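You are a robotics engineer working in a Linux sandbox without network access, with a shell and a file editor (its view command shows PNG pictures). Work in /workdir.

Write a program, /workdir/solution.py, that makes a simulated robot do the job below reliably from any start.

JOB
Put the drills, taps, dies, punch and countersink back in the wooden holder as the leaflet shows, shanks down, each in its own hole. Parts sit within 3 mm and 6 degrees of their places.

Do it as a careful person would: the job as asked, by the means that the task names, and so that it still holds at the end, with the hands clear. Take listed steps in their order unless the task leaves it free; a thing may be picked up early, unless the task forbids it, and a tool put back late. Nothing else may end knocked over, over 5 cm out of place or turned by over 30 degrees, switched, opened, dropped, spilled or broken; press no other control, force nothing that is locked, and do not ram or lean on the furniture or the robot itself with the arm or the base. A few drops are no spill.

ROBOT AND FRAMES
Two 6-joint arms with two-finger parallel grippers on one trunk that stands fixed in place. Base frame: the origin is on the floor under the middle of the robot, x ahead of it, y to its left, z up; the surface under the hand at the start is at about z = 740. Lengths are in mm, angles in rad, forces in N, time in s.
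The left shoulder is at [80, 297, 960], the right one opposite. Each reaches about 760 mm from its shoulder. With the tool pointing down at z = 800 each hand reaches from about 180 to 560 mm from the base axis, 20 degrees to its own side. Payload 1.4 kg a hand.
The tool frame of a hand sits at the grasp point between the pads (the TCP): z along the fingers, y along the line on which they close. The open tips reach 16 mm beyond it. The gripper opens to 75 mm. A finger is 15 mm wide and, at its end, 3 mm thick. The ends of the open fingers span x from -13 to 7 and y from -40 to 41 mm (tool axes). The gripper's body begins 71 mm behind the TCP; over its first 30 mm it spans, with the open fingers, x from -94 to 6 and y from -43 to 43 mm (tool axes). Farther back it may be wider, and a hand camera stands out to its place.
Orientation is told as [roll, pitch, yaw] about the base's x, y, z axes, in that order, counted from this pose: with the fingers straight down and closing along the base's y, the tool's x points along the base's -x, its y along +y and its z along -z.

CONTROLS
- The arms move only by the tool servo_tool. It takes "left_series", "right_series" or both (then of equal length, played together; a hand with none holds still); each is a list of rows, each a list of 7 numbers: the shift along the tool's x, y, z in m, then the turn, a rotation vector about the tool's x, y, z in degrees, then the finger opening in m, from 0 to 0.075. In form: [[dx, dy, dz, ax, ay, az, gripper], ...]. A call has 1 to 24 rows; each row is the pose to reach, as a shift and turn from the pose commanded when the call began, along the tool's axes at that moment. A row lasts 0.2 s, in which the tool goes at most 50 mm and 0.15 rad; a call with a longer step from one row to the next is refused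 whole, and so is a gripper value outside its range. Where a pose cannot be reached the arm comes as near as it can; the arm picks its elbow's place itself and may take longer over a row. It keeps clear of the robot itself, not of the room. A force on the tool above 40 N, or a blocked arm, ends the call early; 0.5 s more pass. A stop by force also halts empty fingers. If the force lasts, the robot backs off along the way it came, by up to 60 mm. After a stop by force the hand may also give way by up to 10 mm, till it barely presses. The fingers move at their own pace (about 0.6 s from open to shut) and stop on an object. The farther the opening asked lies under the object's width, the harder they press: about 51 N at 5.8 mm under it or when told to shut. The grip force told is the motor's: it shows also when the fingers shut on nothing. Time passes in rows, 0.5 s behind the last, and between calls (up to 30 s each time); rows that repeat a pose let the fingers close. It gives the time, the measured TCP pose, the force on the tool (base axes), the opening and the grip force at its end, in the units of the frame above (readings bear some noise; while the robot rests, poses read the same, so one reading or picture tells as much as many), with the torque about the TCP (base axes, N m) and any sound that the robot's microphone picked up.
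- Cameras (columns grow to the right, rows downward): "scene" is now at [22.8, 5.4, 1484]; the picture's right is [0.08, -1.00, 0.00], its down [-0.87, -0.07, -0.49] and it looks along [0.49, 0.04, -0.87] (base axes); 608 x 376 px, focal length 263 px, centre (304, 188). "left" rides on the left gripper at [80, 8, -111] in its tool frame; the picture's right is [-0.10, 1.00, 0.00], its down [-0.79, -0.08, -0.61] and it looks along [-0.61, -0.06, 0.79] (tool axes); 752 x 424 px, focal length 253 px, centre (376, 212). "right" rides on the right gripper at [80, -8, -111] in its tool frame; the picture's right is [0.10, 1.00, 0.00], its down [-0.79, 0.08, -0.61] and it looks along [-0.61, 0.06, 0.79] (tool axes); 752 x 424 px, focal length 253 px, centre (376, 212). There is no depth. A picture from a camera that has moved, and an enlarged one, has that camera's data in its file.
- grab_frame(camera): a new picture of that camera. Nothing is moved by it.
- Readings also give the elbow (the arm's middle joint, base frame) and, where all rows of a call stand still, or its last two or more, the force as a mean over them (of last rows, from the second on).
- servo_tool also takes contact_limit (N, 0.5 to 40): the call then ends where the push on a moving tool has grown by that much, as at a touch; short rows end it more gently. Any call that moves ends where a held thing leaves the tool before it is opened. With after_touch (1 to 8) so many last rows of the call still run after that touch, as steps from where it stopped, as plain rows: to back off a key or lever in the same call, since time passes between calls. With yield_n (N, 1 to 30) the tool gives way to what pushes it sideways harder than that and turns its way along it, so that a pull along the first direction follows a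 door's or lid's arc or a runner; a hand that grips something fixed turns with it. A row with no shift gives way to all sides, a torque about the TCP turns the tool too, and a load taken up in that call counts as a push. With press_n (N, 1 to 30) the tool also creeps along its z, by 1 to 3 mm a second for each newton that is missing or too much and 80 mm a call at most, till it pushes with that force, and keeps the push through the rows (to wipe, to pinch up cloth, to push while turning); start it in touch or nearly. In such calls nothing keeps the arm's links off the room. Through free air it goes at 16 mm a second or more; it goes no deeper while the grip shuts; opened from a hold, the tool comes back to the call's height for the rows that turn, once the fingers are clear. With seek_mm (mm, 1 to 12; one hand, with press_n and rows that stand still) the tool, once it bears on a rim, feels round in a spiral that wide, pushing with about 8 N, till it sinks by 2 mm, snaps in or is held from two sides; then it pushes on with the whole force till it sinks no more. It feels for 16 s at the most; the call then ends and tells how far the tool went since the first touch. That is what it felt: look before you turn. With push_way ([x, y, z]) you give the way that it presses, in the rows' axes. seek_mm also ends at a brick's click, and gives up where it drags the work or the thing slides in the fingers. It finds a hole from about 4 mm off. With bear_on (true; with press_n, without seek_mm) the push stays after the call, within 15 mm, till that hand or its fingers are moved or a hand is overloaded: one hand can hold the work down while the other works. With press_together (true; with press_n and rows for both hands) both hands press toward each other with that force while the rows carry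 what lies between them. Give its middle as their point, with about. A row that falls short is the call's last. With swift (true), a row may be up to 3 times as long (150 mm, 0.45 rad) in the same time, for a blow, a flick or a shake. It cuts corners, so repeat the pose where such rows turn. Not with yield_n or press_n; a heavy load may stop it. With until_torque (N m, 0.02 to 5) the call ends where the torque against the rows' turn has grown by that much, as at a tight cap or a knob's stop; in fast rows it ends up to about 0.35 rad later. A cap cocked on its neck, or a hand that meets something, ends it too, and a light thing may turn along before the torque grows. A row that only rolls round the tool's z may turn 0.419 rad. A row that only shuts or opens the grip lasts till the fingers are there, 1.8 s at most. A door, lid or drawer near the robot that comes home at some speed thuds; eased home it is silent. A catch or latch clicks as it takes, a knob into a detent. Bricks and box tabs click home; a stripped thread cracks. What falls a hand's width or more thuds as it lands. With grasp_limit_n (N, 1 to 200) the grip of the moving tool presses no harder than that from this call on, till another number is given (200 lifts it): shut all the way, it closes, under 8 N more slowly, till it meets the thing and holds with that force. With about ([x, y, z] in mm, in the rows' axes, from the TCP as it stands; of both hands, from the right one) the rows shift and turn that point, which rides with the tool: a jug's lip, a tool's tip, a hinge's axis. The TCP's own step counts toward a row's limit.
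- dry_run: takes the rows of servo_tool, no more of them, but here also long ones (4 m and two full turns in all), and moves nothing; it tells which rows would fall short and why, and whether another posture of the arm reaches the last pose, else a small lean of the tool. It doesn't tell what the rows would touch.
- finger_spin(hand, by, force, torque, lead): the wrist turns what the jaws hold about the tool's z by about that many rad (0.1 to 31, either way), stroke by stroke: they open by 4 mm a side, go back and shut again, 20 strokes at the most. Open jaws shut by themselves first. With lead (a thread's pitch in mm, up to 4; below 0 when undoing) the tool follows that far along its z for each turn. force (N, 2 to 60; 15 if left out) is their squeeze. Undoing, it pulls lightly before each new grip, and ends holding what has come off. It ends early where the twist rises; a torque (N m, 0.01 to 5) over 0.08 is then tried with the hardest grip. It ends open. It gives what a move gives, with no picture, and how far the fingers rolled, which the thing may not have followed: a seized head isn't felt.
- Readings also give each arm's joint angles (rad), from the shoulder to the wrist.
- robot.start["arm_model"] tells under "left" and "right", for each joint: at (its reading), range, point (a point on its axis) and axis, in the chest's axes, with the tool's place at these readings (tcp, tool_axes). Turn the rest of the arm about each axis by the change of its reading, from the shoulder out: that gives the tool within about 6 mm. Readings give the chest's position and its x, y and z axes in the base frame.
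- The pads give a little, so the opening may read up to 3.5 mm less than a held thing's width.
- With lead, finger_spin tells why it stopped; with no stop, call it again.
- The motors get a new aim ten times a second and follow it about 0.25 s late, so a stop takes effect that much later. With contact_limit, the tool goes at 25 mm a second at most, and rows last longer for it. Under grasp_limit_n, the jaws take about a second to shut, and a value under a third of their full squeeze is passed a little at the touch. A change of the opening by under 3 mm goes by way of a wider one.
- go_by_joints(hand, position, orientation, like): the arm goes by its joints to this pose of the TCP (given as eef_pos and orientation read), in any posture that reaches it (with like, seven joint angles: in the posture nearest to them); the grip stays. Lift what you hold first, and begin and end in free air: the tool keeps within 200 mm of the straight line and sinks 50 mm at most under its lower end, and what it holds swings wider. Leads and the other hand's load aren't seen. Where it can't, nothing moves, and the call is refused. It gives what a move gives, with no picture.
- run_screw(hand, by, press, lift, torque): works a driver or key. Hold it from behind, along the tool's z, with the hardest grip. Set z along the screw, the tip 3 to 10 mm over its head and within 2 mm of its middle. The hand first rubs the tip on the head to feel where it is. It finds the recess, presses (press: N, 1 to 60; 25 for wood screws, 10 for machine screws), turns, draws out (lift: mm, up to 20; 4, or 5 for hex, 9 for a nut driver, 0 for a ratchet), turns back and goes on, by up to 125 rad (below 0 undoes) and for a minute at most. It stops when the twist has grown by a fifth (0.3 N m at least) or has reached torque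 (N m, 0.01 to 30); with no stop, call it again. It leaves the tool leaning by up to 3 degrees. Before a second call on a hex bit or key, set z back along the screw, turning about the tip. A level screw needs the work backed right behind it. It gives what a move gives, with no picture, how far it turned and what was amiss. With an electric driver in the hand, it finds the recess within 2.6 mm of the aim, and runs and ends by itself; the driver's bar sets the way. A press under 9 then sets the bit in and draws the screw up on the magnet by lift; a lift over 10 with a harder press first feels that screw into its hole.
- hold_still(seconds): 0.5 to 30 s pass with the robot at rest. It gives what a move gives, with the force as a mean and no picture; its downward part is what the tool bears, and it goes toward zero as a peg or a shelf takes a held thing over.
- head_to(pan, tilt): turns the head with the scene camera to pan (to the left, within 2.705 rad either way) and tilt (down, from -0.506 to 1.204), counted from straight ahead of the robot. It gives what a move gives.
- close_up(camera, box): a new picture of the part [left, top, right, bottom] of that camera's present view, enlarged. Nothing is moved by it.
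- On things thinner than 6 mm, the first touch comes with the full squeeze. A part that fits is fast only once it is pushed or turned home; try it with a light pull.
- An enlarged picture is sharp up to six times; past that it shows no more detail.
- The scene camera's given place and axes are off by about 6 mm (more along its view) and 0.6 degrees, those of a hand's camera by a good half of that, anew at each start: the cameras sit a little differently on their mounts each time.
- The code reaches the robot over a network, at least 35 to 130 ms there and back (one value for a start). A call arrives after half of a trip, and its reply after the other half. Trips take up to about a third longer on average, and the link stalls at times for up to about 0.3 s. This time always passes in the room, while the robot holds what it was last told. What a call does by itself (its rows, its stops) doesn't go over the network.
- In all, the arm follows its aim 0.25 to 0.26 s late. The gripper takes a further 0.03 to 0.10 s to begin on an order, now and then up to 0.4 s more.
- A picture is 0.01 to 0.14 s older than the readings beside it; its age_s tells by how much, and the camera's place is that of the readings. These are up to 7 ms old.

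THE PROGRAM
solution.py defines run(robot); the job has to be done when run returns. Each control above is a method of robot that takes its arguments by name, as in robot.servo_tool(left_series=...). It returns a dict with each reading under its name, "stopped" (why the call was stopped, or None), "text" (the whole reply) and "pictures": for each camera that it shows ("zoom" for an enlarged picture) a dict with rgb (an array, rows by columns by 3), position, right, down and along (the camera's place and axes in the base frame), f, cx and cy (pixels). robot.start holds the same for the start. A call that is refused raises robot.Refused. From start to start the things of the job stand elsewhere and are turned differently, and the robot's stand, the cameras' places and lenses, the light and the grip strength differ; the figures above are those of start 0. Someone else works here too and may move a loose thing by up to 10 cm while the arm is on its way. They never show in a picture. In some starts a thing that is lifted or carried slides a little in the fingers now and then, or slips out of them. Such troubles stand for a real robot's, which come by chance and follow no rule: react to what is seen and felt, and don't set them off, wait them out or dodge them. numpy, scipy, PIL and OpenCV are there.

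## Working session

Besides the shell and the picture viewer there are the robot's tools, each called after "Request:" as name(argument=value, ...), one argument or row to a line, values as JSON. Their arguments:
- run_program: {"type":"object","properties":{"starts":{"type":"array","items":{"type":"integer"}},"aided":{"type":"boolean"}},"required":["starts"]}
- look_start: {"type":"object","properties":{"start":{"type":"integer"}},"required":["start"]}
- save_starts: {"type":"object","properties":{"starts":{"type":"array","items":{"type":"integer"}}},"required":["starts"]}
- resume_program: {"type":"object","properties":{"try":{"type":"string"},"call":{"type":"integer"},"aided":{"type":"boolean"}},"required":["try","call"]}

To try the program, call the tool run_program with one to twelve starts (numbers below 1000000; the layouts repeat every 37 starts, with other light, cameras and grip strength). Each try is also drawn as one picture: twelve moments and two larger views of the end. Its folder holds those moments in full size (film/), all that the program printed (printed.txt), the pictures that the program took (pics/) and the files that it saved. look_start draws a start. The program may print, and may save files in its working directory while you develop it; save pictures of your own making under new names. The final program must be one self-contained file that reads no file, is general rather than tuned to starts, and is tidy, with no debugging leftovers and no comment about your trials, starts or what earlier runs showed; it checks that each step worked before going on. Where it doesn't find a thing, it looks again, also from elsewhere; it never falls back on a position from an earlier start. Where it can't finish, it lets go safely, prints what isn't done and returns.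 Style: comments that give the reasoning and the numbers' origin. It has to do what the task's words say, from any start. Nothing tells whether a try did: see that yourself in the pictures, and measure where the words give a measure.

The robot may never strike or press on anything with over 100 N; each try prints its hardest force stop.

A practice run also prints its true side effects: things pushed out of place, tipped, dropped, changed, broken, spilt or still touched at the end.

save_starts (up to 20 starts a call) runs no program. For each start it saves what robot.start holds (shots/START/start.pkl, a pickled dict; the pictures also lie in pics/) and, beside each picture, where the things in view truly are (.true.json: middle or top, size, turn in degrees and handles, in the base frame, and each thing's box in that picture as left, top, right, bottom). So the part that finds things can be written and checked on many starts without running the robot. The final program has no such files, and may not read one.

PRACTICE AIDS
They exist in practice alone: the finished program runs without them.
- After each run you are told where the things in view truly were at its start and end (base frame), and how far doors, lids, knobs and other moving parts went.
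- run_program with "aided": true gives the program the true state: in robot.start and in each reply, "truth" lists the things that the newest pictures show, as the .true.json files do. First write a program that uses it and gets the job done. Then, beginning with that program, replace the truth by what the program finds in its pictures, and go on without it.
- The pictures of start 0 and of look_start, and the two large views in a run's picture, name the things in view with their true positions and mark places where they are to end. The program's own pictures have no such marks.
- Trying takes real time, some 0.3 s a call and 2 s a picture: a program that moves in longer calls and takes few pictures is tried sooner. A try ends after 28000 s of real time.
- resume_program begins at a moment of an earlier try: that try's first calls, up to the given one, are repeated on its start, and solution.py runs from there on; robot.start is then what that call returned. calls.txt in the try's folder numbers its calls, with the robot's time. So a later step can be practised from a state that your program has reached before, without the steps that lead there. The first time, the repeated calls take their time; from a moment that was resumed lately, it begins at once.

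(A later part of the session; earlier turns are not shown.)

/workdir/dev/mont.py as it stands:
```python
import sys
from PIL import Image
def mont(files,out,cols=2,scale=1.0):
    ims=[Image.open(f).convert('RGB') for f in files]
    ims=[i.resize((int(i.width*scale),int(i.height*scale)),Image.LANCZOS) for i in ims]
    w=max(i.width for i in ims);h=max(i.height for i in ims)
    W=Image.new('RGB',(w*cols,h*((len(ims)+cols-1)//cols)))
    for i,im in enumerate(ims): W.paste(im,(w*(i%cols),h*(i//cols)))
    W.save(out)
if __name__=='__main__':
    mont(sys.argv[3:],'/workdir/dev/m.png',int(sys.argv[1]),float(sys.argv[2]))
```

Request:
run_program(
  starts=[2,3,10,15,16,21],
)

```text
start 2: the program ran to its end; ended at 0 s after 1 calls; force stops 0; side effects: none; picture: runs/005_start2/film.png
truly, at the start (base frame, mm): smallest twist drill middle [276.0, 536.0, 782.0], turned -11.0 degrees; smallest thread tap middle [218.0, 458.0, 773.0], turned 29.0 degrees; small twist drill middle [259.0, 450.0, 784.0], turned 69.0 degrees; small thread tap middle [235.0, 544.0, 780.0], turned 109.0 degrees; large twist drill middle [244.0, 588.0, 789.0], turned 149.0 degrees; large thread tap middle [285.0, 579.0, 782.0], turned -171.0 degrees; largest twist drill middle [209.0, 415.0, 798.0], turned -131.0 degrees; largest thread tap middle [268.0, 493.0, 785.0], turned -91.0 degrees; red dot punch middle [226.0, 501.0, 789.0], turned -51.0 degrees; gold countersink middle [469.0, 405.0, 767.0], turned 19.0 degrees; smallest thread die middle [759.0, 187.0, 744.0], turned -43.0 degrees; small thread die middle [525.0, 111.0, 745.0], turned 154.0 degrees; large thread die middle [459.0, 152.0, 747.0], turned -140.0 degrees; largest thread die middle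 [613.0, 167.0, 749.0], turned -92.0 degrees; white wash rack middle [247.0, 497.0, 752.0], turned -11.0 degrees; leaflet middle [586.0, 432.0, 887.0], turned -46.0 degrees
truly, at the end (base frame, mm): smallest twist drill middle [276.0, 536.0, 782.0], turned -11.0 degrees; smallest thread tap middle [218.0, 458.0, 773.0], turned 29.0 degrees; small twist drill middle [259.0, 450.0, 784.0], turned 69.0 degrees; small thread tap middle [235.0, 544.0, 780.0], turned 109.0 degrees; large twist drill middle [244.0, 588.0, 789.0], turned 149.0 degrees; large thread tap middle [285.0, 579.0, 782.0], turned -171.0 degrees; largest twist drill middle [209.0, 415.0, 798.0], turned -131.0 degrees; largest thread tap middle [268.0, 493.0, 785.0], turned -91.0 degrees; red dot punch middle [226.0, 501.0, 789.0], turned -51.0 degrees; gold countersink middle [469.0, 405.0, 767.0], turned 19.0 degrees; smallest thread die middle [759.0, 187.0, 744.0], turned -43.0 degrees; small thread die middle [525.0, 111.0, 745.0], turned 154.0 degrees; large thread die middle [459.0, 152.0, 747.0], turned -140.0 degrees; largest thread die middle [613.0, 167.0, 749.0], turned -92.0 degrees; white wash rack middle [247.0, 497.0, 752.0], turned -11.0 degrees; leaflet middle [586.0, 432.0, 887.0], turned -46.0 degrees
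/workdir/runs/005_start2 True 3.13.15 (main, Aug  5 2026, 12:25:43) [GCC 15.3.0] 2

start 3: the program ran to its end; ended at 0 s after 1 calls; force stops 0; side effects: none; picture: runs/005_start3/film.png
truly, at the start (base frame, mm): smallest twist drill middle [505.0, 382.0, 782.0], turned -104.0 degrees; smallest thread tap middle [429.0, 444.0, 773.0], turned -64.0 degrees; small twist drill middle [419.0, 403.0, 784.0], turned -24.0 degrees; small thread tap middle [515.0, 423.0, 780.0], turned 16.0 degrees; large twist drill middle [557.0, 413.0, 789.0], turned 56.0 degrees; large thread tap middle [547.0, 372.0, 782.0], turned 96.0 degrees; largest twist drill middle [386.0, 454.0, 798.0], turned 136.0 degrees; largest thread tap middle [462.0, 393.0, 785.0], turned 176.0 degrees; red dot punch middle [472.0, 434.0, 789.0], turned -144.0 degrees; gold countersink middle [313.0, 116.0, 767.0], turned 157.0 degrees; smallest thread die middle [554.0, -145.0, 744.0], turned 49.0 degrees; small thread die middle [462.0, -8.0, 745.0], turned 38.0 degrees; large thread die middle [385.0, 146.0, 747.0], turned 59.0 degrees; largest thread die middle [372.0, -14.0, 749.0], turned 11.0 degrees; pin link middle [345.0, -228.0, 760.0], turned -83.0 degrees; pin link middle [413.0, -234.0, 760.0], turned -95.0 degrees
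truly, at the end (base frame, mm): smallest twist drill middle [505.0, 382.0, 782.0], turned -104.0 degrees; smallest thread tap middle [429.0, 444.0, 773.0], turned -64.0 degrees; small twist drill middle [419.0, 403.0, 784.0], turned -24.0 degrees; small thread tap middle [515.0, 423.0, 780.0], turned 16.0 degrees; large twist drill middle [557.0, 413.0, 789.0], turned 56.0 degrees; large thread tap middle [547.0, 372.0, 782.0], turned 96.0 degrees; largest twist drill middle [386.0, 454.0, 798.0], turned 136.0 degrees; largest thread tap middle [462.0, 393.0, 785.0], turned 176.0 degrees; red dot punch middle [472.0, 434.0, 789.0], turned -144.0 degrees; gold countersink middle [313.0, 116.0, 767.0], turned 157.0 degrees; smallest thread die middle [554.0, -145.0, 744.0], turned 49.0 degrees; small thread die middle [462.0, -8.0, 745.0], turned 38.0 degrees; large thread die middle [385.0, 146.0, 747.0], turned 59.0 degrees; largest thread die middle [372.0, -14.0, 749.0], turned 11.0 degrees; pin link middle [345.0, -228.0, 760.0], turned -83.0 degrees; pin link middle [413.0, -234.0, 760.0], turned -95.0 degrees
/workdir/runs/005_start3 True 3.13.15 (main, Aug  5 2026, 12:25:43) [GCC 15.3.0] 2

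start 10: the program ran to its end; ended at 0 s after 1 calls; force stops 0; side effects: none; picture: runs/005_start10/film.png
truly, at the start (base frame, mm): smallest twist drill middle [490.0, 190.0, 782.0], turned -119.0 degrees; smallest thread tap middle [433.0, 269.0, 773.0], turned -79.0 degrees; small twist drill middle [413.0, 232.0, 784.0], turned -39.0 degrees; small thread tap middle [510.0, 226.0, 780.0], turned 1.0 degrees; large twist drill middle [549.0, 205.0, 789.0], turned 41.0 degrees; large thread tap middle [528.0, 168.0, 782.0], turned 81.0 degrees; largest twist drill middle [395.0, 291.0, 798.0], turned 121.0 degrees; largest thread tap middle [451.0, 211.0, 785.0], turned 161.0 degrees; red dot punch middle [472.0, 248.0, 789.0], turned -159.0 degrees; gold countersink middle [628.0, -48.0, 767.0], turned -61.0 degrees; smallest thread die middle [425.0, 35.0, 744.0], turned -6.0 degrees; small thread die middle [395.0, -187.0, 745.0], turned 49.0 degrees; large thread die middle [527.0, -194.0, 747.0], turned -105.0 degrees; largest thread die middle [399.0, -328.0, 749.0], turned -11.0 degrees; white wash rack middle [462.0, 229.0, 752.0], turned -119.0 degrees; door lever middle [189.0, 472.0, 1021.0], turned to -0.0 degrees (shut 0.0, open 40.0)
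truly, at the end (base frame, mm): smallest twist drill middle [490.0, 190.0, 782.0], turned -119.0 degrees; smallest thread tap middle [433.0, 269.0, 773.0], turned -79.0 degrees; small twist drill middle [413.0, 232.0, 784.0], turned -39.0 degrees; small thread tap middle [510.0, 226.0, 780.0], turned 1.0 degrees; large twist drill middle [549.0, 205.0, 789.0], turned 41.0 degrees; large thread tap middle [528.0, 168.0, 782.0], turned 81.0 degrees; largest twist drill middle [395.0, 291.0, 798.0], turned 121.0 degrees; largest thread tap middle [451.0, 211.0, 785.0], turned 161.0 degrees; red dot punch middle [472.0, 248.0, 789.0], turned -159.0 degrees; gold countersink middle [628.0, -48.0, 767.0], turned -61.0 degrees; smallest thread die middle [425.0, 35.0, 744.0], turned -6.0 degrees; small thread die middle [395.0, -187.0, 745.0], turned 49.0 degrees; large thread die middle [527.0, -194.0, 747.0], turned -105.0 degrees; largest thread die middle [399.0, -328.0, 749.0], turned -11.0 degrees; white wash rack middle [462.0, 229.0, 752.0], turned -119.0 degrees; door lever middle [189.0, 472.0, 1021.0], turned to -0.0 degrees (shut 0.0, open 40.0)
truly, parts that move: door lever turns from 0 (shut) to 40 (open) degrees: -0 at the start, -0 to -0 on the way, -0 at the end
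/workdir/runs/005_start10 True 3.13.15 (main, Aug  5 2026, 12:25:43) [GCC 15.3.0] 2

start 15: the program ran to its end; ended at 0 s after 1 calls; force stops 0; side effects: none; picture: runs/005_start15/film.png
truly, at the start (base frame, mm): smallest twist drill middle [446.0, 311.0, 782.0], turned -88.0 degrees; smallest thread tap middle [356.0, 349.0, 773.0], turned -48.0 degrees; small twist drill middle [358.0, 307.0, 784.0], turned -8.0 degrees; small thread tap middle [444.0, 353.0, 780.0], turned 32.0 degrees; large twist drill middle [488.0, 354.0, 789.0], turned 72.0 degrees; large thread tap middle [490.0, 312.0, 782.0], turned 112.0 degrees; largest twist drill middle [312.0, 347.0, 798.0], turned 152.0 degrees; largest thread tap middle [402.0, 309.0, 785.0], turned -168.0 degrees; red dot punch middle [400.0, 351.0, 789.0], turned -128.0 degrees; gold countersink middle [574.0, 83.0, 767.0], turned 61.0 degrees; smallest thread die middle [555.0, -249.0, 744.0], turned 13.0 degrees; small thread die middle [376.0, -249.0, 745.0], turned 86.0 degrees; large thread die middle [466.0, -113.0, 747.0], turned -140.0 degrees; largest thread die middle [388.0, 37.0, 749.0], turned -50.0 degrees; white wash rack middle [401.0, 330.0, 752.0], turned -88.0 degrees; door lever middle [139.0, 572.0, 1021.0], turned to -0.0 degrees (shut 0.0, open 40.0)
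truly, at the end (base frame, mm): smallest twist drill middle [446.0, 311.0, 782.0], turned -88.0 degrees; smallest thread tap middle [356.0, 349.0, 773.0], turned -48.0 degrees; small twist drill middle [358.0, 307.0, 784.0], turned -8.0 degrees; small thread tap middle [444.0, 353.0, 780.0], turned 32.0 degrees; large twist drill middle [488.0, 354.0, 789.0], turned 72.0 degrees; large thread tap middle [490.0, 312.0, 782.0], turned 112.0 degrees; largest twist drill middle [312.0, 347.0, 798.0], turned 152.0 degrees; largest thread tap middle [402.0, 309.0, 785.0], turned -168.0 degrees; red dot punch middle [400.0, 351.0, 789.0], turned -128.0 degrees; gold countersink middle [574.0, 83.0, 767.0], turned 61.0 degrees; smallest thread die middle [555.0, -249.0, 744.0], turned 13.0 degrees; small thread die middle [376.0, -249.0, 745.0], turned 86.0 degrees; large thread die middle [466.0, -113.0, 747.0], turned -140.0 degrees; largest thread die middle [388.0, 37.0, 749.0], turned -50.0 degrees; white wash rack middle [401.0, 330.0, 752.0], turned -88.0 degrees; door lever middle [139.0, 572.0, 1021.0], turned to -0.0 degrees (shut 0.0, open 40.0)
truly, parts that move: door lever turns from 0 (shut) to 40 (open) degrees: -0 at the start, -0 to -0 on the way, -0 at the end
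/workdir/runs/005_start15 True 3.13.15 (main, Aug  5 2026, 12:25:43) [GCC 15.3.0] 2

start 16: the program ran to its end; ended at 0 s after 1 calls; force stops 0; side effects: none; picture: runs/005_start16/film.png
truly, at the start (base frame, mm): smallest twist drill middle [403.0, 323.0, 782.0], turned -58.0 degrees; smallest thread tap middle [306.0, 312.0, 773.0], turned -18.0 degrees; small twist drill middle [328.0, 276.0, 784.0], turned 22.0 degrees; small thread tap middle [381.0, 358.0, 780.0], turned 62.0 degrees; large twist drill middle [418.0, 382.0, 789.0], turned 102.0 degrees; large thread tap middle [440.0, 346.0, 782.0], turned 142.0 degrees; largest twist drill middle [269.0, 289.0, 798.0], turned -178.0 degrees; largest thread tap middle [365.0, 299.0, 785.0], turned -138.0 degrees; red dot punch middle [343.0, 335.0, 789.0], turned -98.0 degrees; gold countersink middle [474.0, 110.0, 767.0], turned -136.0 degrees; smallest thread die middle [451.0, -71.0, 744.0], turned 114.0 degrees; small thread die middle [227.0, 0.0, 745.0], turned -116.0 degrees; large thread die middle [375.0, -98.0, 747.0], turned 170.0 degrees; largest thread die middle [362.0, -203.0, 749.0], turned -145.0 degrees; pin link middle [313.0, -334.0, 760.0], turned -95.0 degrees; pin link middle [245.0, -328.0, 760.0], turned -83.0 degrees
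truly, at the end (base frame, mm): smallest twist drill middle [403.0, 323.0, 782.0], turned -58.0 degrees; smallest thread tap middle [306.0, 312.0, 773.0], turned -18.0 degrees; small twist drill middle [328.0, 276.0, 784.0], turned 22.0 degrees; small thread tap middle [381.0, 358.0, 780.0], turned 62.0 degrees; large twist drill middle [418.0, 382.0, 789.0], turned 102.0 degrees; large thread tap middle [440.0, 346.0, 782.0], turned 142.0 degrees; largest twist drill middle [269.0, 289.0, 798.0], turned -178.0 degrees; largest thread tap middle [365.0, 299.0, 785.0], turned -138.0 degrees; red dot punch middle [343.0, 335.0, 789.0], turned -98.0 degrees; gold countersink middle [474.0, 110.0, 767.0], turned -136.0 degrees; smallest thread die middle [451.0, -71.0, 744.0], turned 114.0 degrees; small thread die middle [227.0, 0.0, 745.0], turned -116.0 degrees; large thread die middle [375.0, -98.0, 747.0], turned 170.0 degrees; largest thread die middle [362.0, -203.0, 749.0], turned -145.0 degrees; pin link middle [313.0, -334.0, 760.0], turned -95.0 degrees; pin link middle [245.0, -328.0, 760.0], turned -83.0 degrees
/workdir/runs/005_start16 True 3.13.15 (main, Aug  5 2026, 12:25:43) [GCC 15.3.0] 2

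start 21: the program ran to its end; ended at 0 s after 1 calls; force stops 0; side effects: none; picture: runs/005_start21/film.png
truly, at the start (base frame, mm): smallest twist drill middle [570.0, 197.0, 782.0], turned -94.0 degrees; smallest thread tap middle [485.0, 246.0, 773.0], turned -54.0 degrees; small twist drill middle [482.0, 204.0, 784.0], turned -14.0 degrees; small thread tap middle [573.0, 239.0, 780.0], turned 26.0 degrees; large twist drill middle [617.0, 236.0, 789.0], turned 66.0 degrees; large thread tap middle [614.0, 194.0, 782.0], turned 106.0 degrees; largest twist drill middle [442.0, 249.0, 798.0], turned 146.0 degrees; largest thread tap middle [526.0, 201.0, 785.0], turned -174.0 degrees; red dot punch middle [529.0, 243.0, 789.0], turned -134.0 degrees; gold countersink middle [419.0, 117.0, 767.0], turned 84.0 degrees; smallest thread die middle [566.0, -243.0, 744.0], turned 119.0 degrees; small thread die middle [477.0, 21.0, 745.0], turned 38.0 degrees; large thread die middle [645.0, -282.0, 747.0], turned -64.0 degrees; largest thread die middle [478.0, -79.0, 749.0], turned -4.0 degrees; door lever middle [239.0, 472.0, 1021.0], turned to -0.0 degrees (shut 0.0, open 40.0); white wash rack middle [528.0, 222.0, 752.0], turned -94.0 degrees
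truly, at the end (base frame, mm): smallest twist drill middle [570.0, 197.0, 782.0], turned -94.0 degrees; smallest thread tap middle [485.0, 246.0, 773.0], turned -54.0 degrees; small twist drill middle [482.0, 204.0, 784.0], turned -14.0 degrees; small thread tap middle [573.0, 239.0, 780.0], turned 26.0 degrees; large twist drill middle [617.0, 236.0, 789.0], turned 66.0 degrees; large thread tap middle [614.0, 194.0, 782.0], turned 106.0 degrees; largest twist drill middle [442.0, 249.0, 798.0], turned 146.0 degrees; largest thread tap middle [526.0, 201.0, 785.0], turned -174.0 degrees; red dot punch middle [529.0, 243.0, 789.0], turned -134.0 degrees; gold countersink middle [419.0, 117.0, 767.0], turned 84.0 degrees; smallest thread die middle [566.0, -243.0, 744.0], turned 119.0 degrees; small thread die middle [477.0, 21.0, 745.0], turned 38.0 degrees; large thread die middle [645.0, -282.0, 747.0], turned -64.0 degrees; largest thread die middle [478.0, -79.0, 749.0], turned -4.0 degrees; door lever middle [239.0, 472.0, 1021.0], turned to -0.0 degrees (shut 0.0, open 40.0); white wash rack middle [528.0, 222.0, 752.0], turned -94.0 degrees
truly, parts that move: door lever turns from 0 (shut) to 40 (open) degrees: -0 at the start, -0 to -0 on the way, -0 at the end
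/workdir/runs/005_start21 True 3.13.15 (main, Aug  5 2026, 12:25:43) [GCC 15.3.0] 2
```

```bash
cd /workdir; python3 dev/mont.py 3 1.0 runs/005_start*/pics/001_zoom.png
```

```text
(no output)
```

View /workdir/dev/m.png

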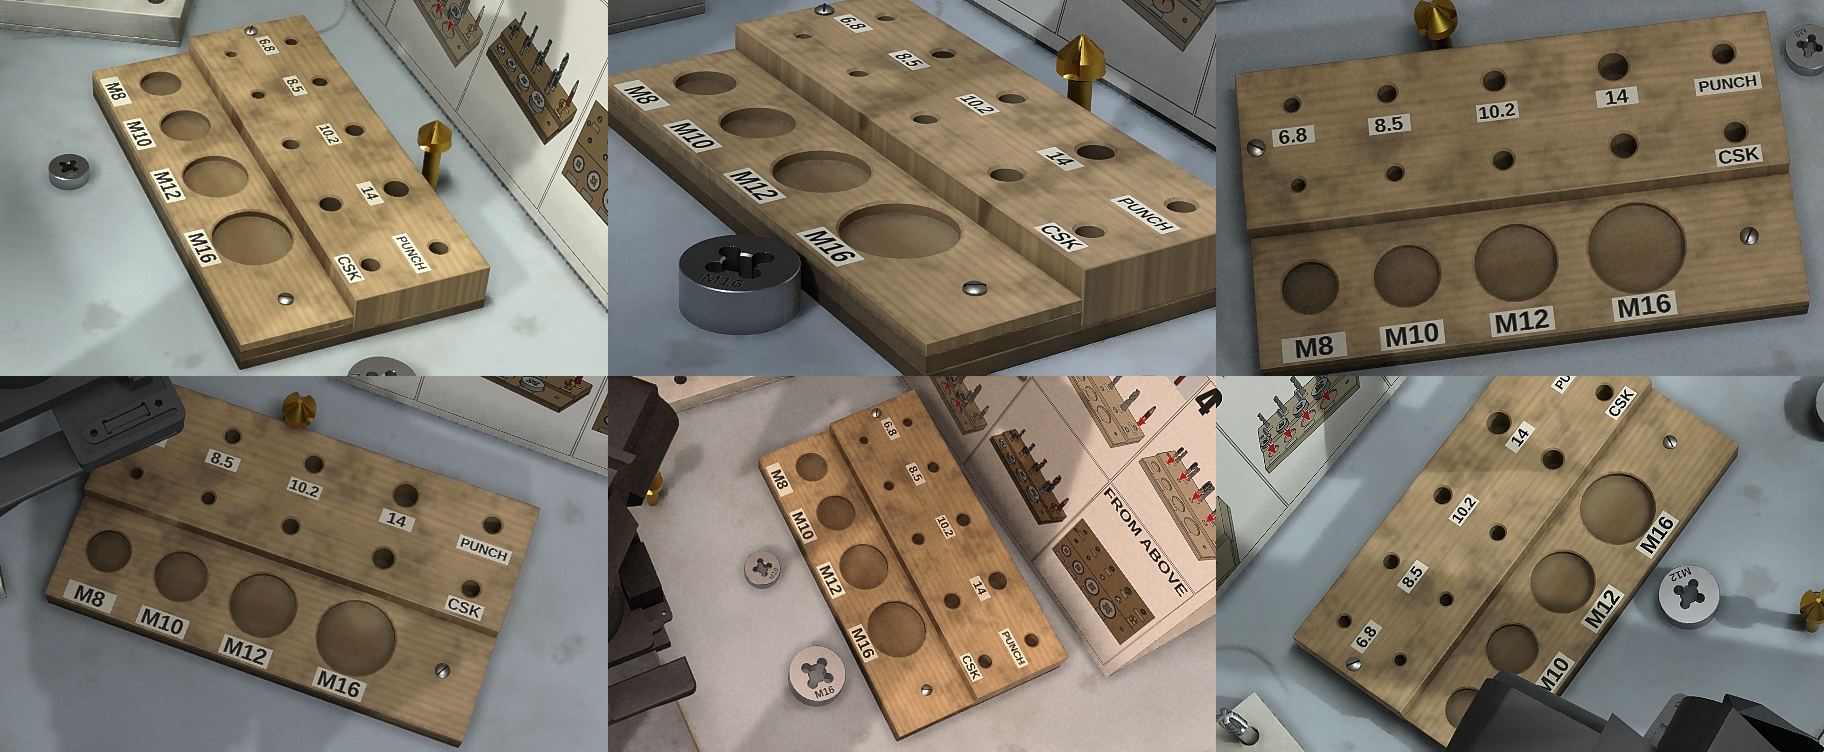

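```bash
cd /workdir; cat > dev/ba0.py <<'E'
import json,numpy as np
from scipy.optimize import least_squares
from scipy.spatial.transform import Rotation as Ro
obs={
10:((0,0),dict(D0=(291,42),D1=(319,82),D2=(354,130),D3=(396,189),D4=(438,247),T0=(231,53),T1=(258,94),T2=(290,144),T3=(329,204),T4=(370,265),M0=(161,83),M1=(185,126),M2=(215,176),M3=(252,238),ubr=(489,268),ufr=(353,301),lfr=(239,349),lfl=(92,71),tfr=(241,368),ubl=(305,15))),
15:((608,0),dict(D0=(886,18),D1=(942,54),D2=(1012,98),D3=(1096,152),D4=(1181,206),T0=(803,36),T1=(857,73),T2=(925,119),T3=(1006,174),T4=(1089,232),M0=(705,83),M1=(758,123),M2=(821,171),M3=(899,231),ufr=(1085,270),lfr=(924,344),ufl=(736,24))),
16:((1216,0),dict(D0=(1292,105),D1=(1387,93),D2=(1494,80),D3=(1613,66),D4=(1723,53),T0=(1298,185),T1=(1395,173),T2=(1503,160),T3=(1624,145),T4=(1735,132),M0=(1310,287),M1=(1407,275),M2=(1516,262),M3=(1637,247),ubl=(1236,74),ubr=(1766,12),ufr=(1787,164),ufl=(1248,227),lfr=(1809,302))),
2:((0,376),dict(D1=(232,436),D2=(314,464),D3=(405,495),D4=(492,525),T0=(136,473),T1=(208,497),T2=(290,526),T3=(383,558),T4=(471,589),M0=(109,551),M1=(181,576),M2=(263,605),M3=(355,636),ubr=(540,507),lfl=(47,594),lfr=(458,738))),
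21:((608,376),dict(D0=(908,421),D1=(933,467),D2=(963,520),D3=(997,580),D4=(1031,639),T0=(863,440),T1=(888,485),T2=(918,539),T3=(952,600),T4=(985,661),M0=(811,467),M1=(835,513),M2=(864,566),M3=(898,628),lfl=(758,459),lfr=(896,738),ubr=(1067,662))),
}
names=sorted({k for s in obs for k in obs[s][1]})
cams={s:json.load(open(f'runs/005_start{s}/pics/001_zoom.json')) for s in obs}
def model(q):
    us=np.r_[0,q[:4]]; vD,vM,zU,zL,ul,ur,vb,vs,vf=q[4:13]
    M={}
    for i in range(5): M[f'D{i}']=(vD,us[i],zU); M[f'T{i}']=(0,us[i],zU)
    for i in range(4): M[f'M{i}']=(vM,us[i],zL)
    M.update(ubr=(vb,ur,zU),ubl=(vb,ul,zU),ufr=(vs,ur,zU),ufl=(vs,ul,zU),lfr=(vf,ur,zL),lfl=(vf,ul,zL),tfr=(vf,ur,0))
    return M
def res(x):
    M=model(x[:13]); r=[]
    for j,s in enumerate(obs):
        p=x[13+9*j:22+9*j]; c=cams[s]
        R=Ro.from_rotvec(p[3:6]).as_matrix()@np.array([c['right'],c['down'],c['along']]).T; t=c['position']+p[6:9]
        Rh=Ro.from_euler('z',p[2]).as_matrix()
        for k,uv in obs[s][1].items():
            P=R.T@(Rh@M[k]+[p[0],p[1],740]-t)
            r+=list((np.array([c['cx'],c['cy']])+c['f']*P[:2]/P[2]-(np.array(uv)+.5-obs[s][0]))/.7)
        r+=list(p[3:6]/.007)+list(p[6:9]/5)
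    return np.array(r)
x0=np.r_[-45,-95,-150,-200,38,-50,30,18,25,-225,55,-20,-90]
for s in obs: x0=np.r_[x0,500,100,0.7 if s==2 else 0,np.zeros(6)]
o=least_squares(res,x0); print(np.sqrt(np.mean(o.fun**2))); print(o.x[:13].round(2)); print(o.x[13:].reshape(-1,9).round(3))
E
python3 dev/ba0.py
```

```text
1.0791378093289092
[ -45.96  -97.99 -155.91 -209.83   42.03  -47.81   28.29   16.11   25.14
 -233.26   61.47  -19.25  -85.74]
[[ 5.47827e+02  8.29740e+01 -1.00000e-02 -4.00000e-03 -2.00000e-03
   0.00000e+00 -0.00000e+00  0.00000e+00  3.95600e+00]
 [ 4.99285e+02  1.72391e+02 -3.00000e-03  4.00000e-03 -1.00000e-02
  -0.00000e+00 -1.00000e-03 -1.00000e-03 -1.07630e+01]
 [ 3.92002e+02  1.82535e+02  0.00000e+00 -7.00000e-03  6.00000e-03
  -0.00000e+00  0.00000e+00  0.00000e+00 -3.89500e+00]
 [ 3.57113e+02  4.20180e+02  7.81000e-01  3.00000e-03  9.00000e-03
  -0.00000e+00  1.00000e-03 -1.00000e-03  5.70100e+00]
 [ 5.87599e+02  8.64000e+01 -7.00000e-03  3.00000e-03 -0.00000e+00
  -0.00000e+00 -1.00000e-03  1.00000e-03  8.00000e-02]]
```

```bash
cd /workdir
cat > solution.py <<'E'
import numpy as np, json, cv2, time
from scipy.spatial.transform import Rotation as Ro
D=np.diag([-1.,1,-1])
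def rot(yaw,pitch): return Ro.from_euler('ZY',[yaw,-pitch],degrees=True).as_matrix()@D
def run(robot):
    st=robot.start; cmd={}
    for h in ('left','right'):
        cmd[h]=(Ro.from_euler('xyz',st[h+'_orientation']).as_matrix()@D,np.array(st[h+'_eef_pos']))
    def go(h,R,p,g=0.075,show=False,**k):
        R0,p0=cmd[h]; p=np.array(p,float); d=R0.T@(p-p0); w=Ro.from_matrix(R0.T@R).as_rotvec()
        n=int(max(1,np.ceil(np.linalg.norm(d)/30),np.ceil(np.linalg.norm(w)/.1)))
        rows=[[*(d*(i+1)/n/1000),*np.degrees(w*(i+1)/n),g] for i in range(n)]
        t=time.time()
        r=robot.servo_tool(**{h+'_series':[[float(a) for a in x] for x in rows]},**k); cmd[h]=(R,p)
        Rm=Ro.from_euler('xyz',r[h+'_orientation']).as_matrix()@D
        print(h,'%.1fs'%(time.time()-t),r['clock'],p,(np.array(r[h+'_eef_pos'])-p).round(1),np.degrees(Ro.from_matrix(Rm@R.T).as_rotvec()).round(2),r[h+'_force'],r['stopped'],list(r['pictures']))
        if show: print(r['text']);print(list(r))
        return r
    go('left',rot(0,0),[350,200,950],show=True)
    go('left',rot(0,30),[420,150,930])
    go('right',rot(60,40),[380,-120,900])
    robot.grab_frame(camera='right')
    go('left',rot(0,0),[400,100,900],0.008)
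    robot.grab_frame(camera='right');robot.grab_frame(camera='left')
    for dz in (1,2,3,4,3,2,1,0): go('left',rot(0,0),[400+dz,100+dz,900+dz],0.008)
    go('right',rot(0,0),[300,-300,960])
    r=robot.dry_run(left_series=[[-.25,-.2,0.0,0,0,0,0.01]]); print(r['text'])
    go('left',rot(-35,55),[560,-80,880],0.008)
    robot.grab_frame(camera='left')
    go('left',rot(-35,55),[625,-120,850],0.008,show=True)
    robot.grab_frame(camera='left');robot.grab_frame(camera='scene')
E
```

```text
(no output)
```

Request:
run_program(
  starts=[21],
)

```text
start 21: the program ran to its end; ended at 22 s after 22 calls; force stops 0; side effects: none; picture: runs/006_start21/film.png
truly, at the start (base frame, mm): smallest twist drill middle [570.0, 197.0, 782.0], turned -94.0 degrees; smallest thread tap middle [485.0, 246.0, 773.0], turned -54.0 degrees; small twist drill middle [482.0, 204.0, 784.0], turned -14.0 degrees; small thread tap middle [573.0, 239.0, 780.0], turned 26.0 degrees; large twist drill middle [617.0, 236.0, 789.0], turned 66.0 degrees; large thread tap middle [614.0, 194.0, 782.0], turned 106.0 degrees; largest twist drill middle [442.0, 249.0, 798.0], turned 146.0 degrees; largest thread tap middle [526.0, 201.0, 785.0], turned -174.0 degrees; red dot punch middle [529.0, 243.0, 789.0], turned -134.0 degrees; gold countersink middle [419.0, 117.0, 767.0], turned 84.0 degrees; smallest thread die middle [566.0, -243.0, 744.0], turned 119.0 degrees; small thread die middle [477.0, 21.0, 745.0], turned 38.0 degrees; large thread die middle [645.0, -282.0, 747.0], turned -64.0 degrees; largest thread die middle [478.0, -79.0, 749.0], turned -4.0 degrees; door lever middle [239.0, 472.0, 1021.0], turned to -0.0 degrees (shut 0.0, open 40.0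); white wash rack middle [528.0, 222.0, 752.0], turned -94.0 degrees
truly, at the end (base frame, mm): smallest twist drill middle [570.0, 197.0, 782.0], turned -94.0 degrees; smallest thread tap middle [485.0, 246.0, 773.0], turned -54.0 degrees; small twist drill middle [482.0, 204.0, 784.0], turned -14.0 degrees; small thread tap middle [573.0, 239.0, 780.0], turned 26.0 degrees; large twist drill middle [617.0, 236.0, 789.0], turned 66.0 degrees; large thread tap middle [614.0, 194.0, 782.0], turned 106.0 degrees; largest twist drill middle [442.0, 249.0, 798.0], turned 146.0 degrees; largest thread tap middle [526.0, 201.0, 785.0], turned -174.0 degrees; red dot punch middle [529.0, 243.0, 789.0], turned -134.0 degrees; gold countersink middle [419.0, 117.0, 767.0], turned 84.0 degrees; smallest thread die middle [566.0, -243.0, 744.0], turned 119.0 degrees; small thread die middle [477.0, 21.0, 745.0], turned 38.0 degrees; large thread die middle [645.0, -282.0, 747.0], turned -64.0 degrees; largest thread die middle [478.0, -79.0, 749.0], turned -4.0 degrees; leaflet middle [732.0, 41.0, 887.0], turned -85.0 degrees; pin link middle [445.0, -428.0, 760.0], turned -83.0 degrees
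truly, parts that move: door lever turns from 0 (shut) to 40 (open) degrees: -0 at the start, -0 to -0 on the way, -0 at the end
0.4, 2.2, 1.0] None []
left 0.7s 8.3 [400. 100. 900.] [-0.3  3.6  1.8] [ 0.23 -0.52  0.17] [-8.0, 4.3, -1.6] None []
left 0.3s 9.1 [401. 101. 901.] [-0.4  2.3  0.5] [ 0.23 -0.52  0.17] [-5.4, 3.2, -1.0] None []
left 0.3s 9.9 [402. 102. 902.] [-0.6  1.7  1. ] [ 0.23 -0.4   0.29] [-5.3, 2.5, -1.5] None []
left 0.3s 10.6 [403. 103. 903.] [-0.6  0.8  1.3] [ 0.23 -0.4   0.29] [-3.9, 2.7, -1.8] None []
left 0.3s 11.3 [404. 104. 904.] [-0.9  0.4  1.5] [ 0.23 -0.52  0.29] [-4.4, 2.6, -1.2] None []
left 0.3s 12.1 [403. 103. 903.] [-0.1  1.   2.5] [ 0.23 -0.52  0.29] [-4.6, 1.0, -0.7] None []
left 0.4s 12.8 [402. 102. 902.] [0.3 1.2 3.5] [ 0.23 -0.52  0.17] [-3.8, 0.7, 0.0] None []
left 0.4s 13.6 [401. 101. 901.] [1.2 1.3 4.6] [ 0.23 -0.52  0.12] [0.2, 0.2, 1.8] None []
left 0.3s 14.3 [400. 100. 900.] [2.2 2.1 5.4] [ 0.12 -0.57  0.12] [-0.1, -0.1, 0.8] None []
right 1.1s 17.6 [ 300. -300.  960.] [-1.4  1.7 -0.2] [ 0.4  -0.23  0.69] [-6.5, -0.1, -3.6] None []
left hand would fall short: row 1 (row 1: joint 4 at its end (1 is at the shoulder); short by 253.0 mm and 0.0 rad; no clear posture reaches the last pose from here)
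left 1.0s 20.6 [560. -80. 880.] [-0.3  6.9  0.2] [0.14 0.73 0.77] [-5.0, 4.6, 1.2] None []
left 0.4s 21.8 [ 625. -120.  850.] [-1.9 -0.7  1.7] [-0.23  0.3   0.16] [-4.6, 3.4, 0.5] None []
clock: 21.8
left_eef_pos: [623.1, -120.7, 851.7]
left_orientation: [-0.011, -0.958, -0.599]
left_force: [-4.6, 3.4, 0.5]
left_wrist_torque: [-0.02, -0.04, 0.01]
left_finger_gap: 8.4
left_grip_force: 0.1
left_joint angles: [0.648, 1.4, 0.0, 0.328, 0.456, 1.6, 0.028]
left_elbow: [283.1, 131.1, 1005.2]
right_eef_pos: [299.4, -298.2, 960.1]
right_orientation: [0.008, -0.003, 0.007]
right_force: [-2.8, 0.4, -1.5]
right_wrist_torque: [0.08, -0.02, 0.01]
right_finger_gap: 75.0
right_grip_force: 0.1
right_joint angles: [0.002, 0.042, 0.0, 1.861, 1.234, 1.562, -0.003]
right_elbow: [91.0, -300.0, 1223.9]
left joints allow a turn about the tool's z of: [2.094, -1.92]
chest position: [-0.0, 0.0, 960.0]
chest axes: [[1.0, 0.0, 0.0], [0.0, 1.0, 0.0], [0.0, 0.0, 1.0]]
['stopped', 'text', 'clock', 'left_eef_pos', 'left_orientation', 'left_force', 'left_wrist_torque', 'left_finger_gap', 'left_grip_force', 'left_joint angles', 'left_elbow', 'right_eef_pos', 'right_orientation', 'right_force', 'right_wrist_torque', 'right_finger_gap', 'right_grip_force', 'right_joint angles', 'right_elbow', "left joints allow a turn about the tool's z of", 'chest position', 'chest axes', 'pictures']
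```

```bash
cd /workdir; d=$(ls -d runs/*|tail -1); cat $d/printed.txt; ls $d/pics
```

```text
left 0.6s 1.4 [350. 200. 950.] [ 1.2 -0.9  3.7] [ 0.23 -1.03  0.23] [-0.3, -0.7, 2.6] None []
clock: 1.4
left_eef_pos: [351.2, 199.1, 953.7]
left_orientation: [0.004, -0.018, 0.004]
left_force: [-0.3, -0.7, 2.6]
left_wrist_torque: [0.06, 0.03, 0.09]
left_finger_gap: 75.0
left_grip_force: 0.0
left_joint angles: [0.297, 0.286, 0.0, 1.599, 1.241, 1.578, 0.298]
left_elbow: [150.1, 272.0, 1213.0]
right_eef_pos: [269.8, -49.5, 965.6]
right_orientation: [-0.003, -0.009, 0.004]
right_force: [0.8, -0.6, -0.7]
right_wrist_torque: [0.02, -0.03, -0.05]
right_finger_gap: 75.0
right_grip_force: 0.0
right_joint angles: [0.784, 0.323, 0.0, 1.503, 1.312, 1.58, 0.78]
right_elbow: [133.8, -227.1, 1209.9]
left joints allow a turn about the tool's z of: [2.443, -1.745]
chest position: [-0.0, 0.0, 960.0]
chest axes: [[1.0, 0.0, 0.0], [0.0, 1.0, 0.0], [0.0, 0.0, 1.0]]
['stopped', 'text', 'clock', 'left_eef_pos', 'left_orientation', 'left_force', 'left_wrist_torque', 'left_finger_gap', 'left_grip_force', 'left_joint angles', 'left_elbow', 'right_eef_pos', 'right_orientation', 'right_force', 'right_wrist_torque', 'right_finger_gap', 'right_grip_force', 'right_joint angles', 'right_elbow', "left joints allow a turn about the tool's z of", 'chest position', 'chest axes', 'pictures']
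left 0.6s 3.2 [420. 150. 930.] [ 1.   0.6 -3.1] [ 0.15  1.12 -0.03] [7.2, -1.8, 1.1] None []
right 1.0s 6.4 [ 380. -120.  900.] [0.9 1.7 2.5] [-0.4   0.13 -0.26] [0.4, 2.2, 1.0] None []
left 0.7s 8.3 [400. 100. 900.] [-0.3  3.6  1.8] [ 0.23 -0.52  0.17] [-8.0, 4.3, -1.6] None []
left 0.3s 9.1 [401. 101. 901.] [-0.4  2.3  0.5] [ 0.23 -0.52  0.17] [-5.4, 3.2, -1.0] None []
left 0.3s 9.9 [402. 102. 902.] [-0.6  1.7  1. ] [ 0.23 -0.4   0.29] [-5.3, 2.5, -1.5] None []
left 0.3s 10.6 [403. 103. 903.] [-0.6  0.8  1.3] [ 0.23 -0.4   0.29] [-3.9, 2.7, -1.8] None []
left 0.3s 11.3 [404. 104. 904.] [-0.9  0.4  1.5] [ 0.23 -0.52  0.29] [-4.4, 2.6, -1.2] None []
left 0.3s 12.1 [403. 103. 903.] [-0.1  1.   2.5] [ 0.23 -0.52  0.29] [-4.6, 1.0, -0.7] None []
left 0.4s 12.8 [402. 102. 902.] [0.3 1.2 3.5] [ 0.23 -0.52  0.17] [-3.8, 0.7, 0.0] None []
left 0.4s 13.6 [401. 101. 901.] [1.2 1.3 4.6] [ 0.23 -0.52  0.12] [0.2, 0.2, 1.8] None []
left 0.3s 14.3 [400. 100. 900.] [2.2 2.1 5.4] [ 0.12 -0.57  0.12] [-0.1, -0.1, 0.8] None []
right 1.1s 17.6 [ 300. -300.  960.] [-1.4  1.7 -0.2] [ 0.4  -0.23  0.69] [-6.5, -0.1, -3.6] None []
left hand would fall short: row 1 (row 1: joint 4 at its end (1 is at the shoulder); short by 253.0 mm and 0.0 rad; no clear posture reaches the last pose from here)
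left 1.0s 20.6 [560. -80. 880.] [-0.3  6.9  0.2] [0.14 0.73 0.77] [-5.0, 4.6, 1.2] None []
left 0.4s 21.8 [ 625. -120.  850.] [-1.9 -0.7  1.7] [-0.23  0.3   0.16] [-4.6, 3.4, 0.5] None []
clock: 21.8
left_eef_pos: [623.1, -120.7, 851.7]
left_orientation: [-0.011, -0.958, -0.599]
left_force: [-4.6, 3.4, 0.5]
left_wrist_torque: [-0.02, -0.04, 0.01]
left_finger_gap: 8.4
left_grip_force: 0.1
left_joint angles: [0.648, 1.4, 0.0, 0.328, 0.456, 1.6, 0.028]
left_elbow: [283.1, 131.1, 1005.2]
right_eef_pos: [299.4, -298.2, 960.1]
right_orientation: [0.008, -0.003, 0.007]
right_force: [-2.8, 0.4, -1.5]
right_wrist_torque: [0.08, -0.02, 0.01]
right_finger_gap: 75.0
right_grip_force: 0.1
right_joint angles: [0.002, 0.042, 0.0, 1.861, 1.234, 1.562, -0.003]
right_elbow: [91.0, -300.0, 1223.9]
left joints allow a turn about the tool's z of: [2.094, -1.92]
chest position: [-0.0, 0.0, 960.0]
chest axes: [[1.0, 0.0, 0.0], [0.0, 1.0, 0.0], [0.0, 0.0, 1.0]]
['stopped', 'text', 'clock', 'left_eef_pos', 'left_orientation', 'left_force', 'left_wrist_torque', 'left_finger_gap', 'left_grip_force', 'left_joint angles', 'left_elbow', 'right_eef_pos', 'right_orientation', 'right_force', 'right_wrist_torque', 'right_finger_gap', 'right_grip_force', 'right_joint angles', 'right_elbow', "left joints allow a turn about the tool's z of", 'chest position', 'chest axes', 'pictures']
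000_left.json
000_left.png
000_right.json
000_right.png
000_scene.json
000_scene.png
005_right.json
005_right.png
007_right.json
007_right.png
008_left.json
008_left.png
022_left.json
022_left.png
024_left.json
024_left.png
025_scene.json
025_scene.png
```

```bash
cd /workdir; d=runs/006_start21/pics; python3 dev/mont.py 2 1.0 $d/005_right.png $d/007_right.png $d/008_left.png $d/022_left.png $d/024_left.png $d/025_scene.png
```

```text
(no output)
```

View /workdir/dev/m.png

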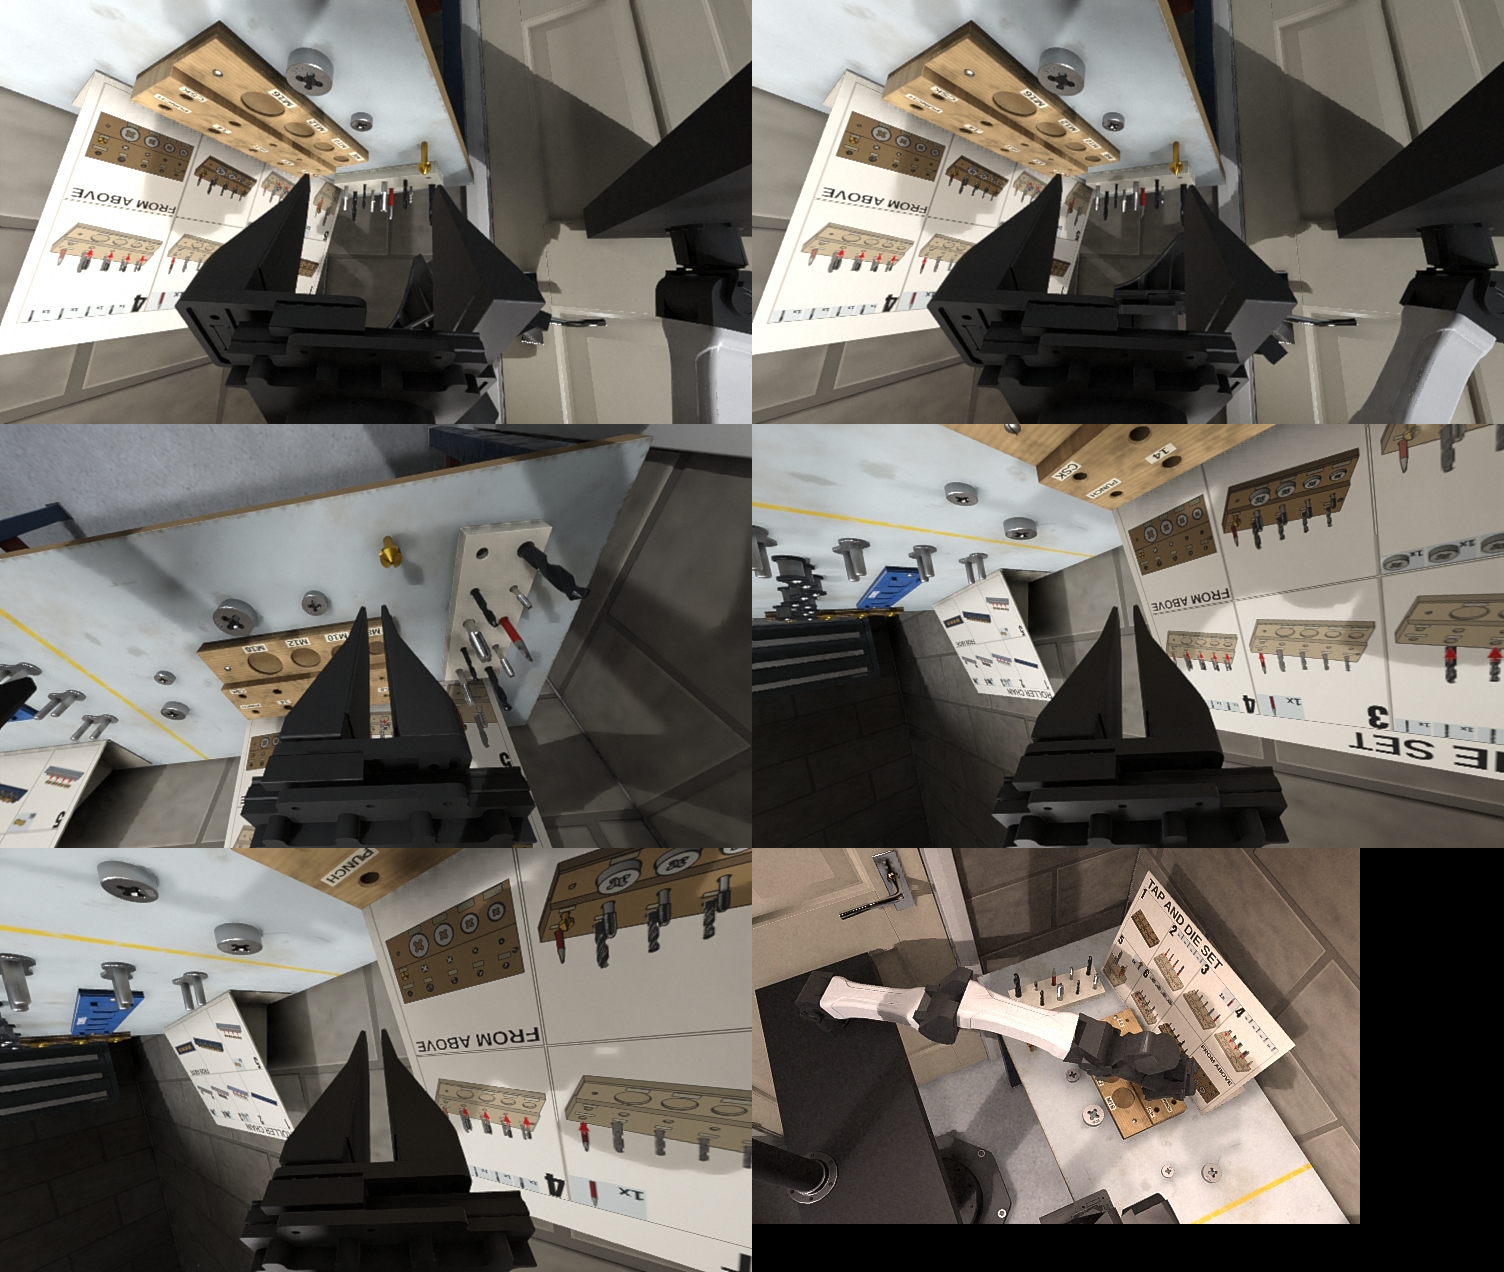

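```bash
cd /workdir
cat > dev/find0.py <<'E'
import json,pickle,numpy as np,cv2
from scipy.spatial.transform import Rotation as Ro
def rectify(p,z,x0,x1,y0,y1,s):
    xs=np.arange(x1,x0,-s);ys=np.arange(y1,y0,-s)
    X,Y=np.meshgrid(xs,ys,indexing='ij'); P=np.stack([X,Y,np.full_like(X,z)],-1)-p['position']
    d=P@p['along']; u=p['cx']+p['f']*(P@p['right'])/d-.5; v=p['cy']+p['f']*(P@p['down'])/d-.5
    return cv2.remap(p['rgb'],u.astype('f4'),v.astype('f4'),cv2.INTER_LINEAR)
out={};tiles=[]
for s in range(37):
    st=pickle.load(open(f'shots/{s}/start.pkl','rb'))
    im=rectify(st['pictures']['scene'],762.,150.,850.,-400.,600.,2.)
    hsv=cv2.cvtColor(im,cv2.COLOR_RGB2HSV).astype(float)
    wood=((hsv[...,0]>8)&(hsv[...,0]<26)&(hsv[...,1]>85)&(hsv[...,2]>50)).astype('f4')
    table=((hsv[...,1]<60)&(hsv[...,2]>70)).astype('f4')
    best=(-1e9,)
    for yaw in ([45] if s==2 else [0]):
        k=np.arange(90,-91,-1)*2.;X,Y=np.meshgrid(k,k,indexing='ij');c,n=np.cos(np.radians(yaw)),np.sin(np.radians(yaw))
        a=c*X+n*Y-12;b=-n*X+c*Y-104
        T=((a>-86)&(a<61.5)&(b<25)&(b>-233)).astype('f4')
        sc=cv2.filter2D(wood-.15*table,-1,T,borderType=cv2.BORDER_CONSTANT)
        i,j=np.unravel_index(sc.argmax(),sc.shape)
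        o=np.array([850-2*i,600-2*j])+np.array([[c,-n],[n,c]])@[12,104]
        if sc.max()>best[0]: best=(sc.max()/T.sum(),o,yaw)
    out[s]=[*map(float,best[1]),best[2]]
    print(s,round(float(best[0]),2),best[1].round(),end=' | ')
json.dump(out,open('dev/holders.json','w'))
E
python3 dev/find0.py
```

```text
0 0.59 [396.  82.] | 1 0.21 [508.  78.] | 2 0.73 [365. 418.] | 3 0.6 [504. 270.] | 4 0.61 [394. 130.] | 5 0.31 [450. 196.] | 6 0.31 [474. 182.] | 7 0.22 [444.  98.] | 8 0.63 [562. 138.] | 9 0.17 [450. 130.] | 10 0.84 [546.  70.] | 11 0.36 [454. 136.] | 12 0.89 [602.  80.] | 13 0.16 [400. 102.] | 14 0.63 [504. 142.] | 15 0.45 [488. 154.] | 16 0.73 [402. 190.] | 17 0.48 [396. 140.] | 18 0.0 [500.  96.] | 19 0.15 [442. 132.] | 20 0.45 [496. 126.] | 21 0.93 [590.  82.] | 22 0.95 [536. 138.] | 23 0.88 [556. 140.] | 24 0.44 [550. 132.] | 25 0.89 [604.  82.] | 26 0.86 [558. 132.] | 27 0.5 [498. 104.] | 28 0.37 [442.  88.] | 29 0.9 [516.  90.] | 30 0.18 [442. 134.] | 31 0.29 [516.  88.] | 32 0.85 [594.  86.] | 33 0.88 [556. 130.] | 34 0.55 [558. 132.] | 35 0.39 [496.  82.] | 36 0.22 [492. 140.] | 
```

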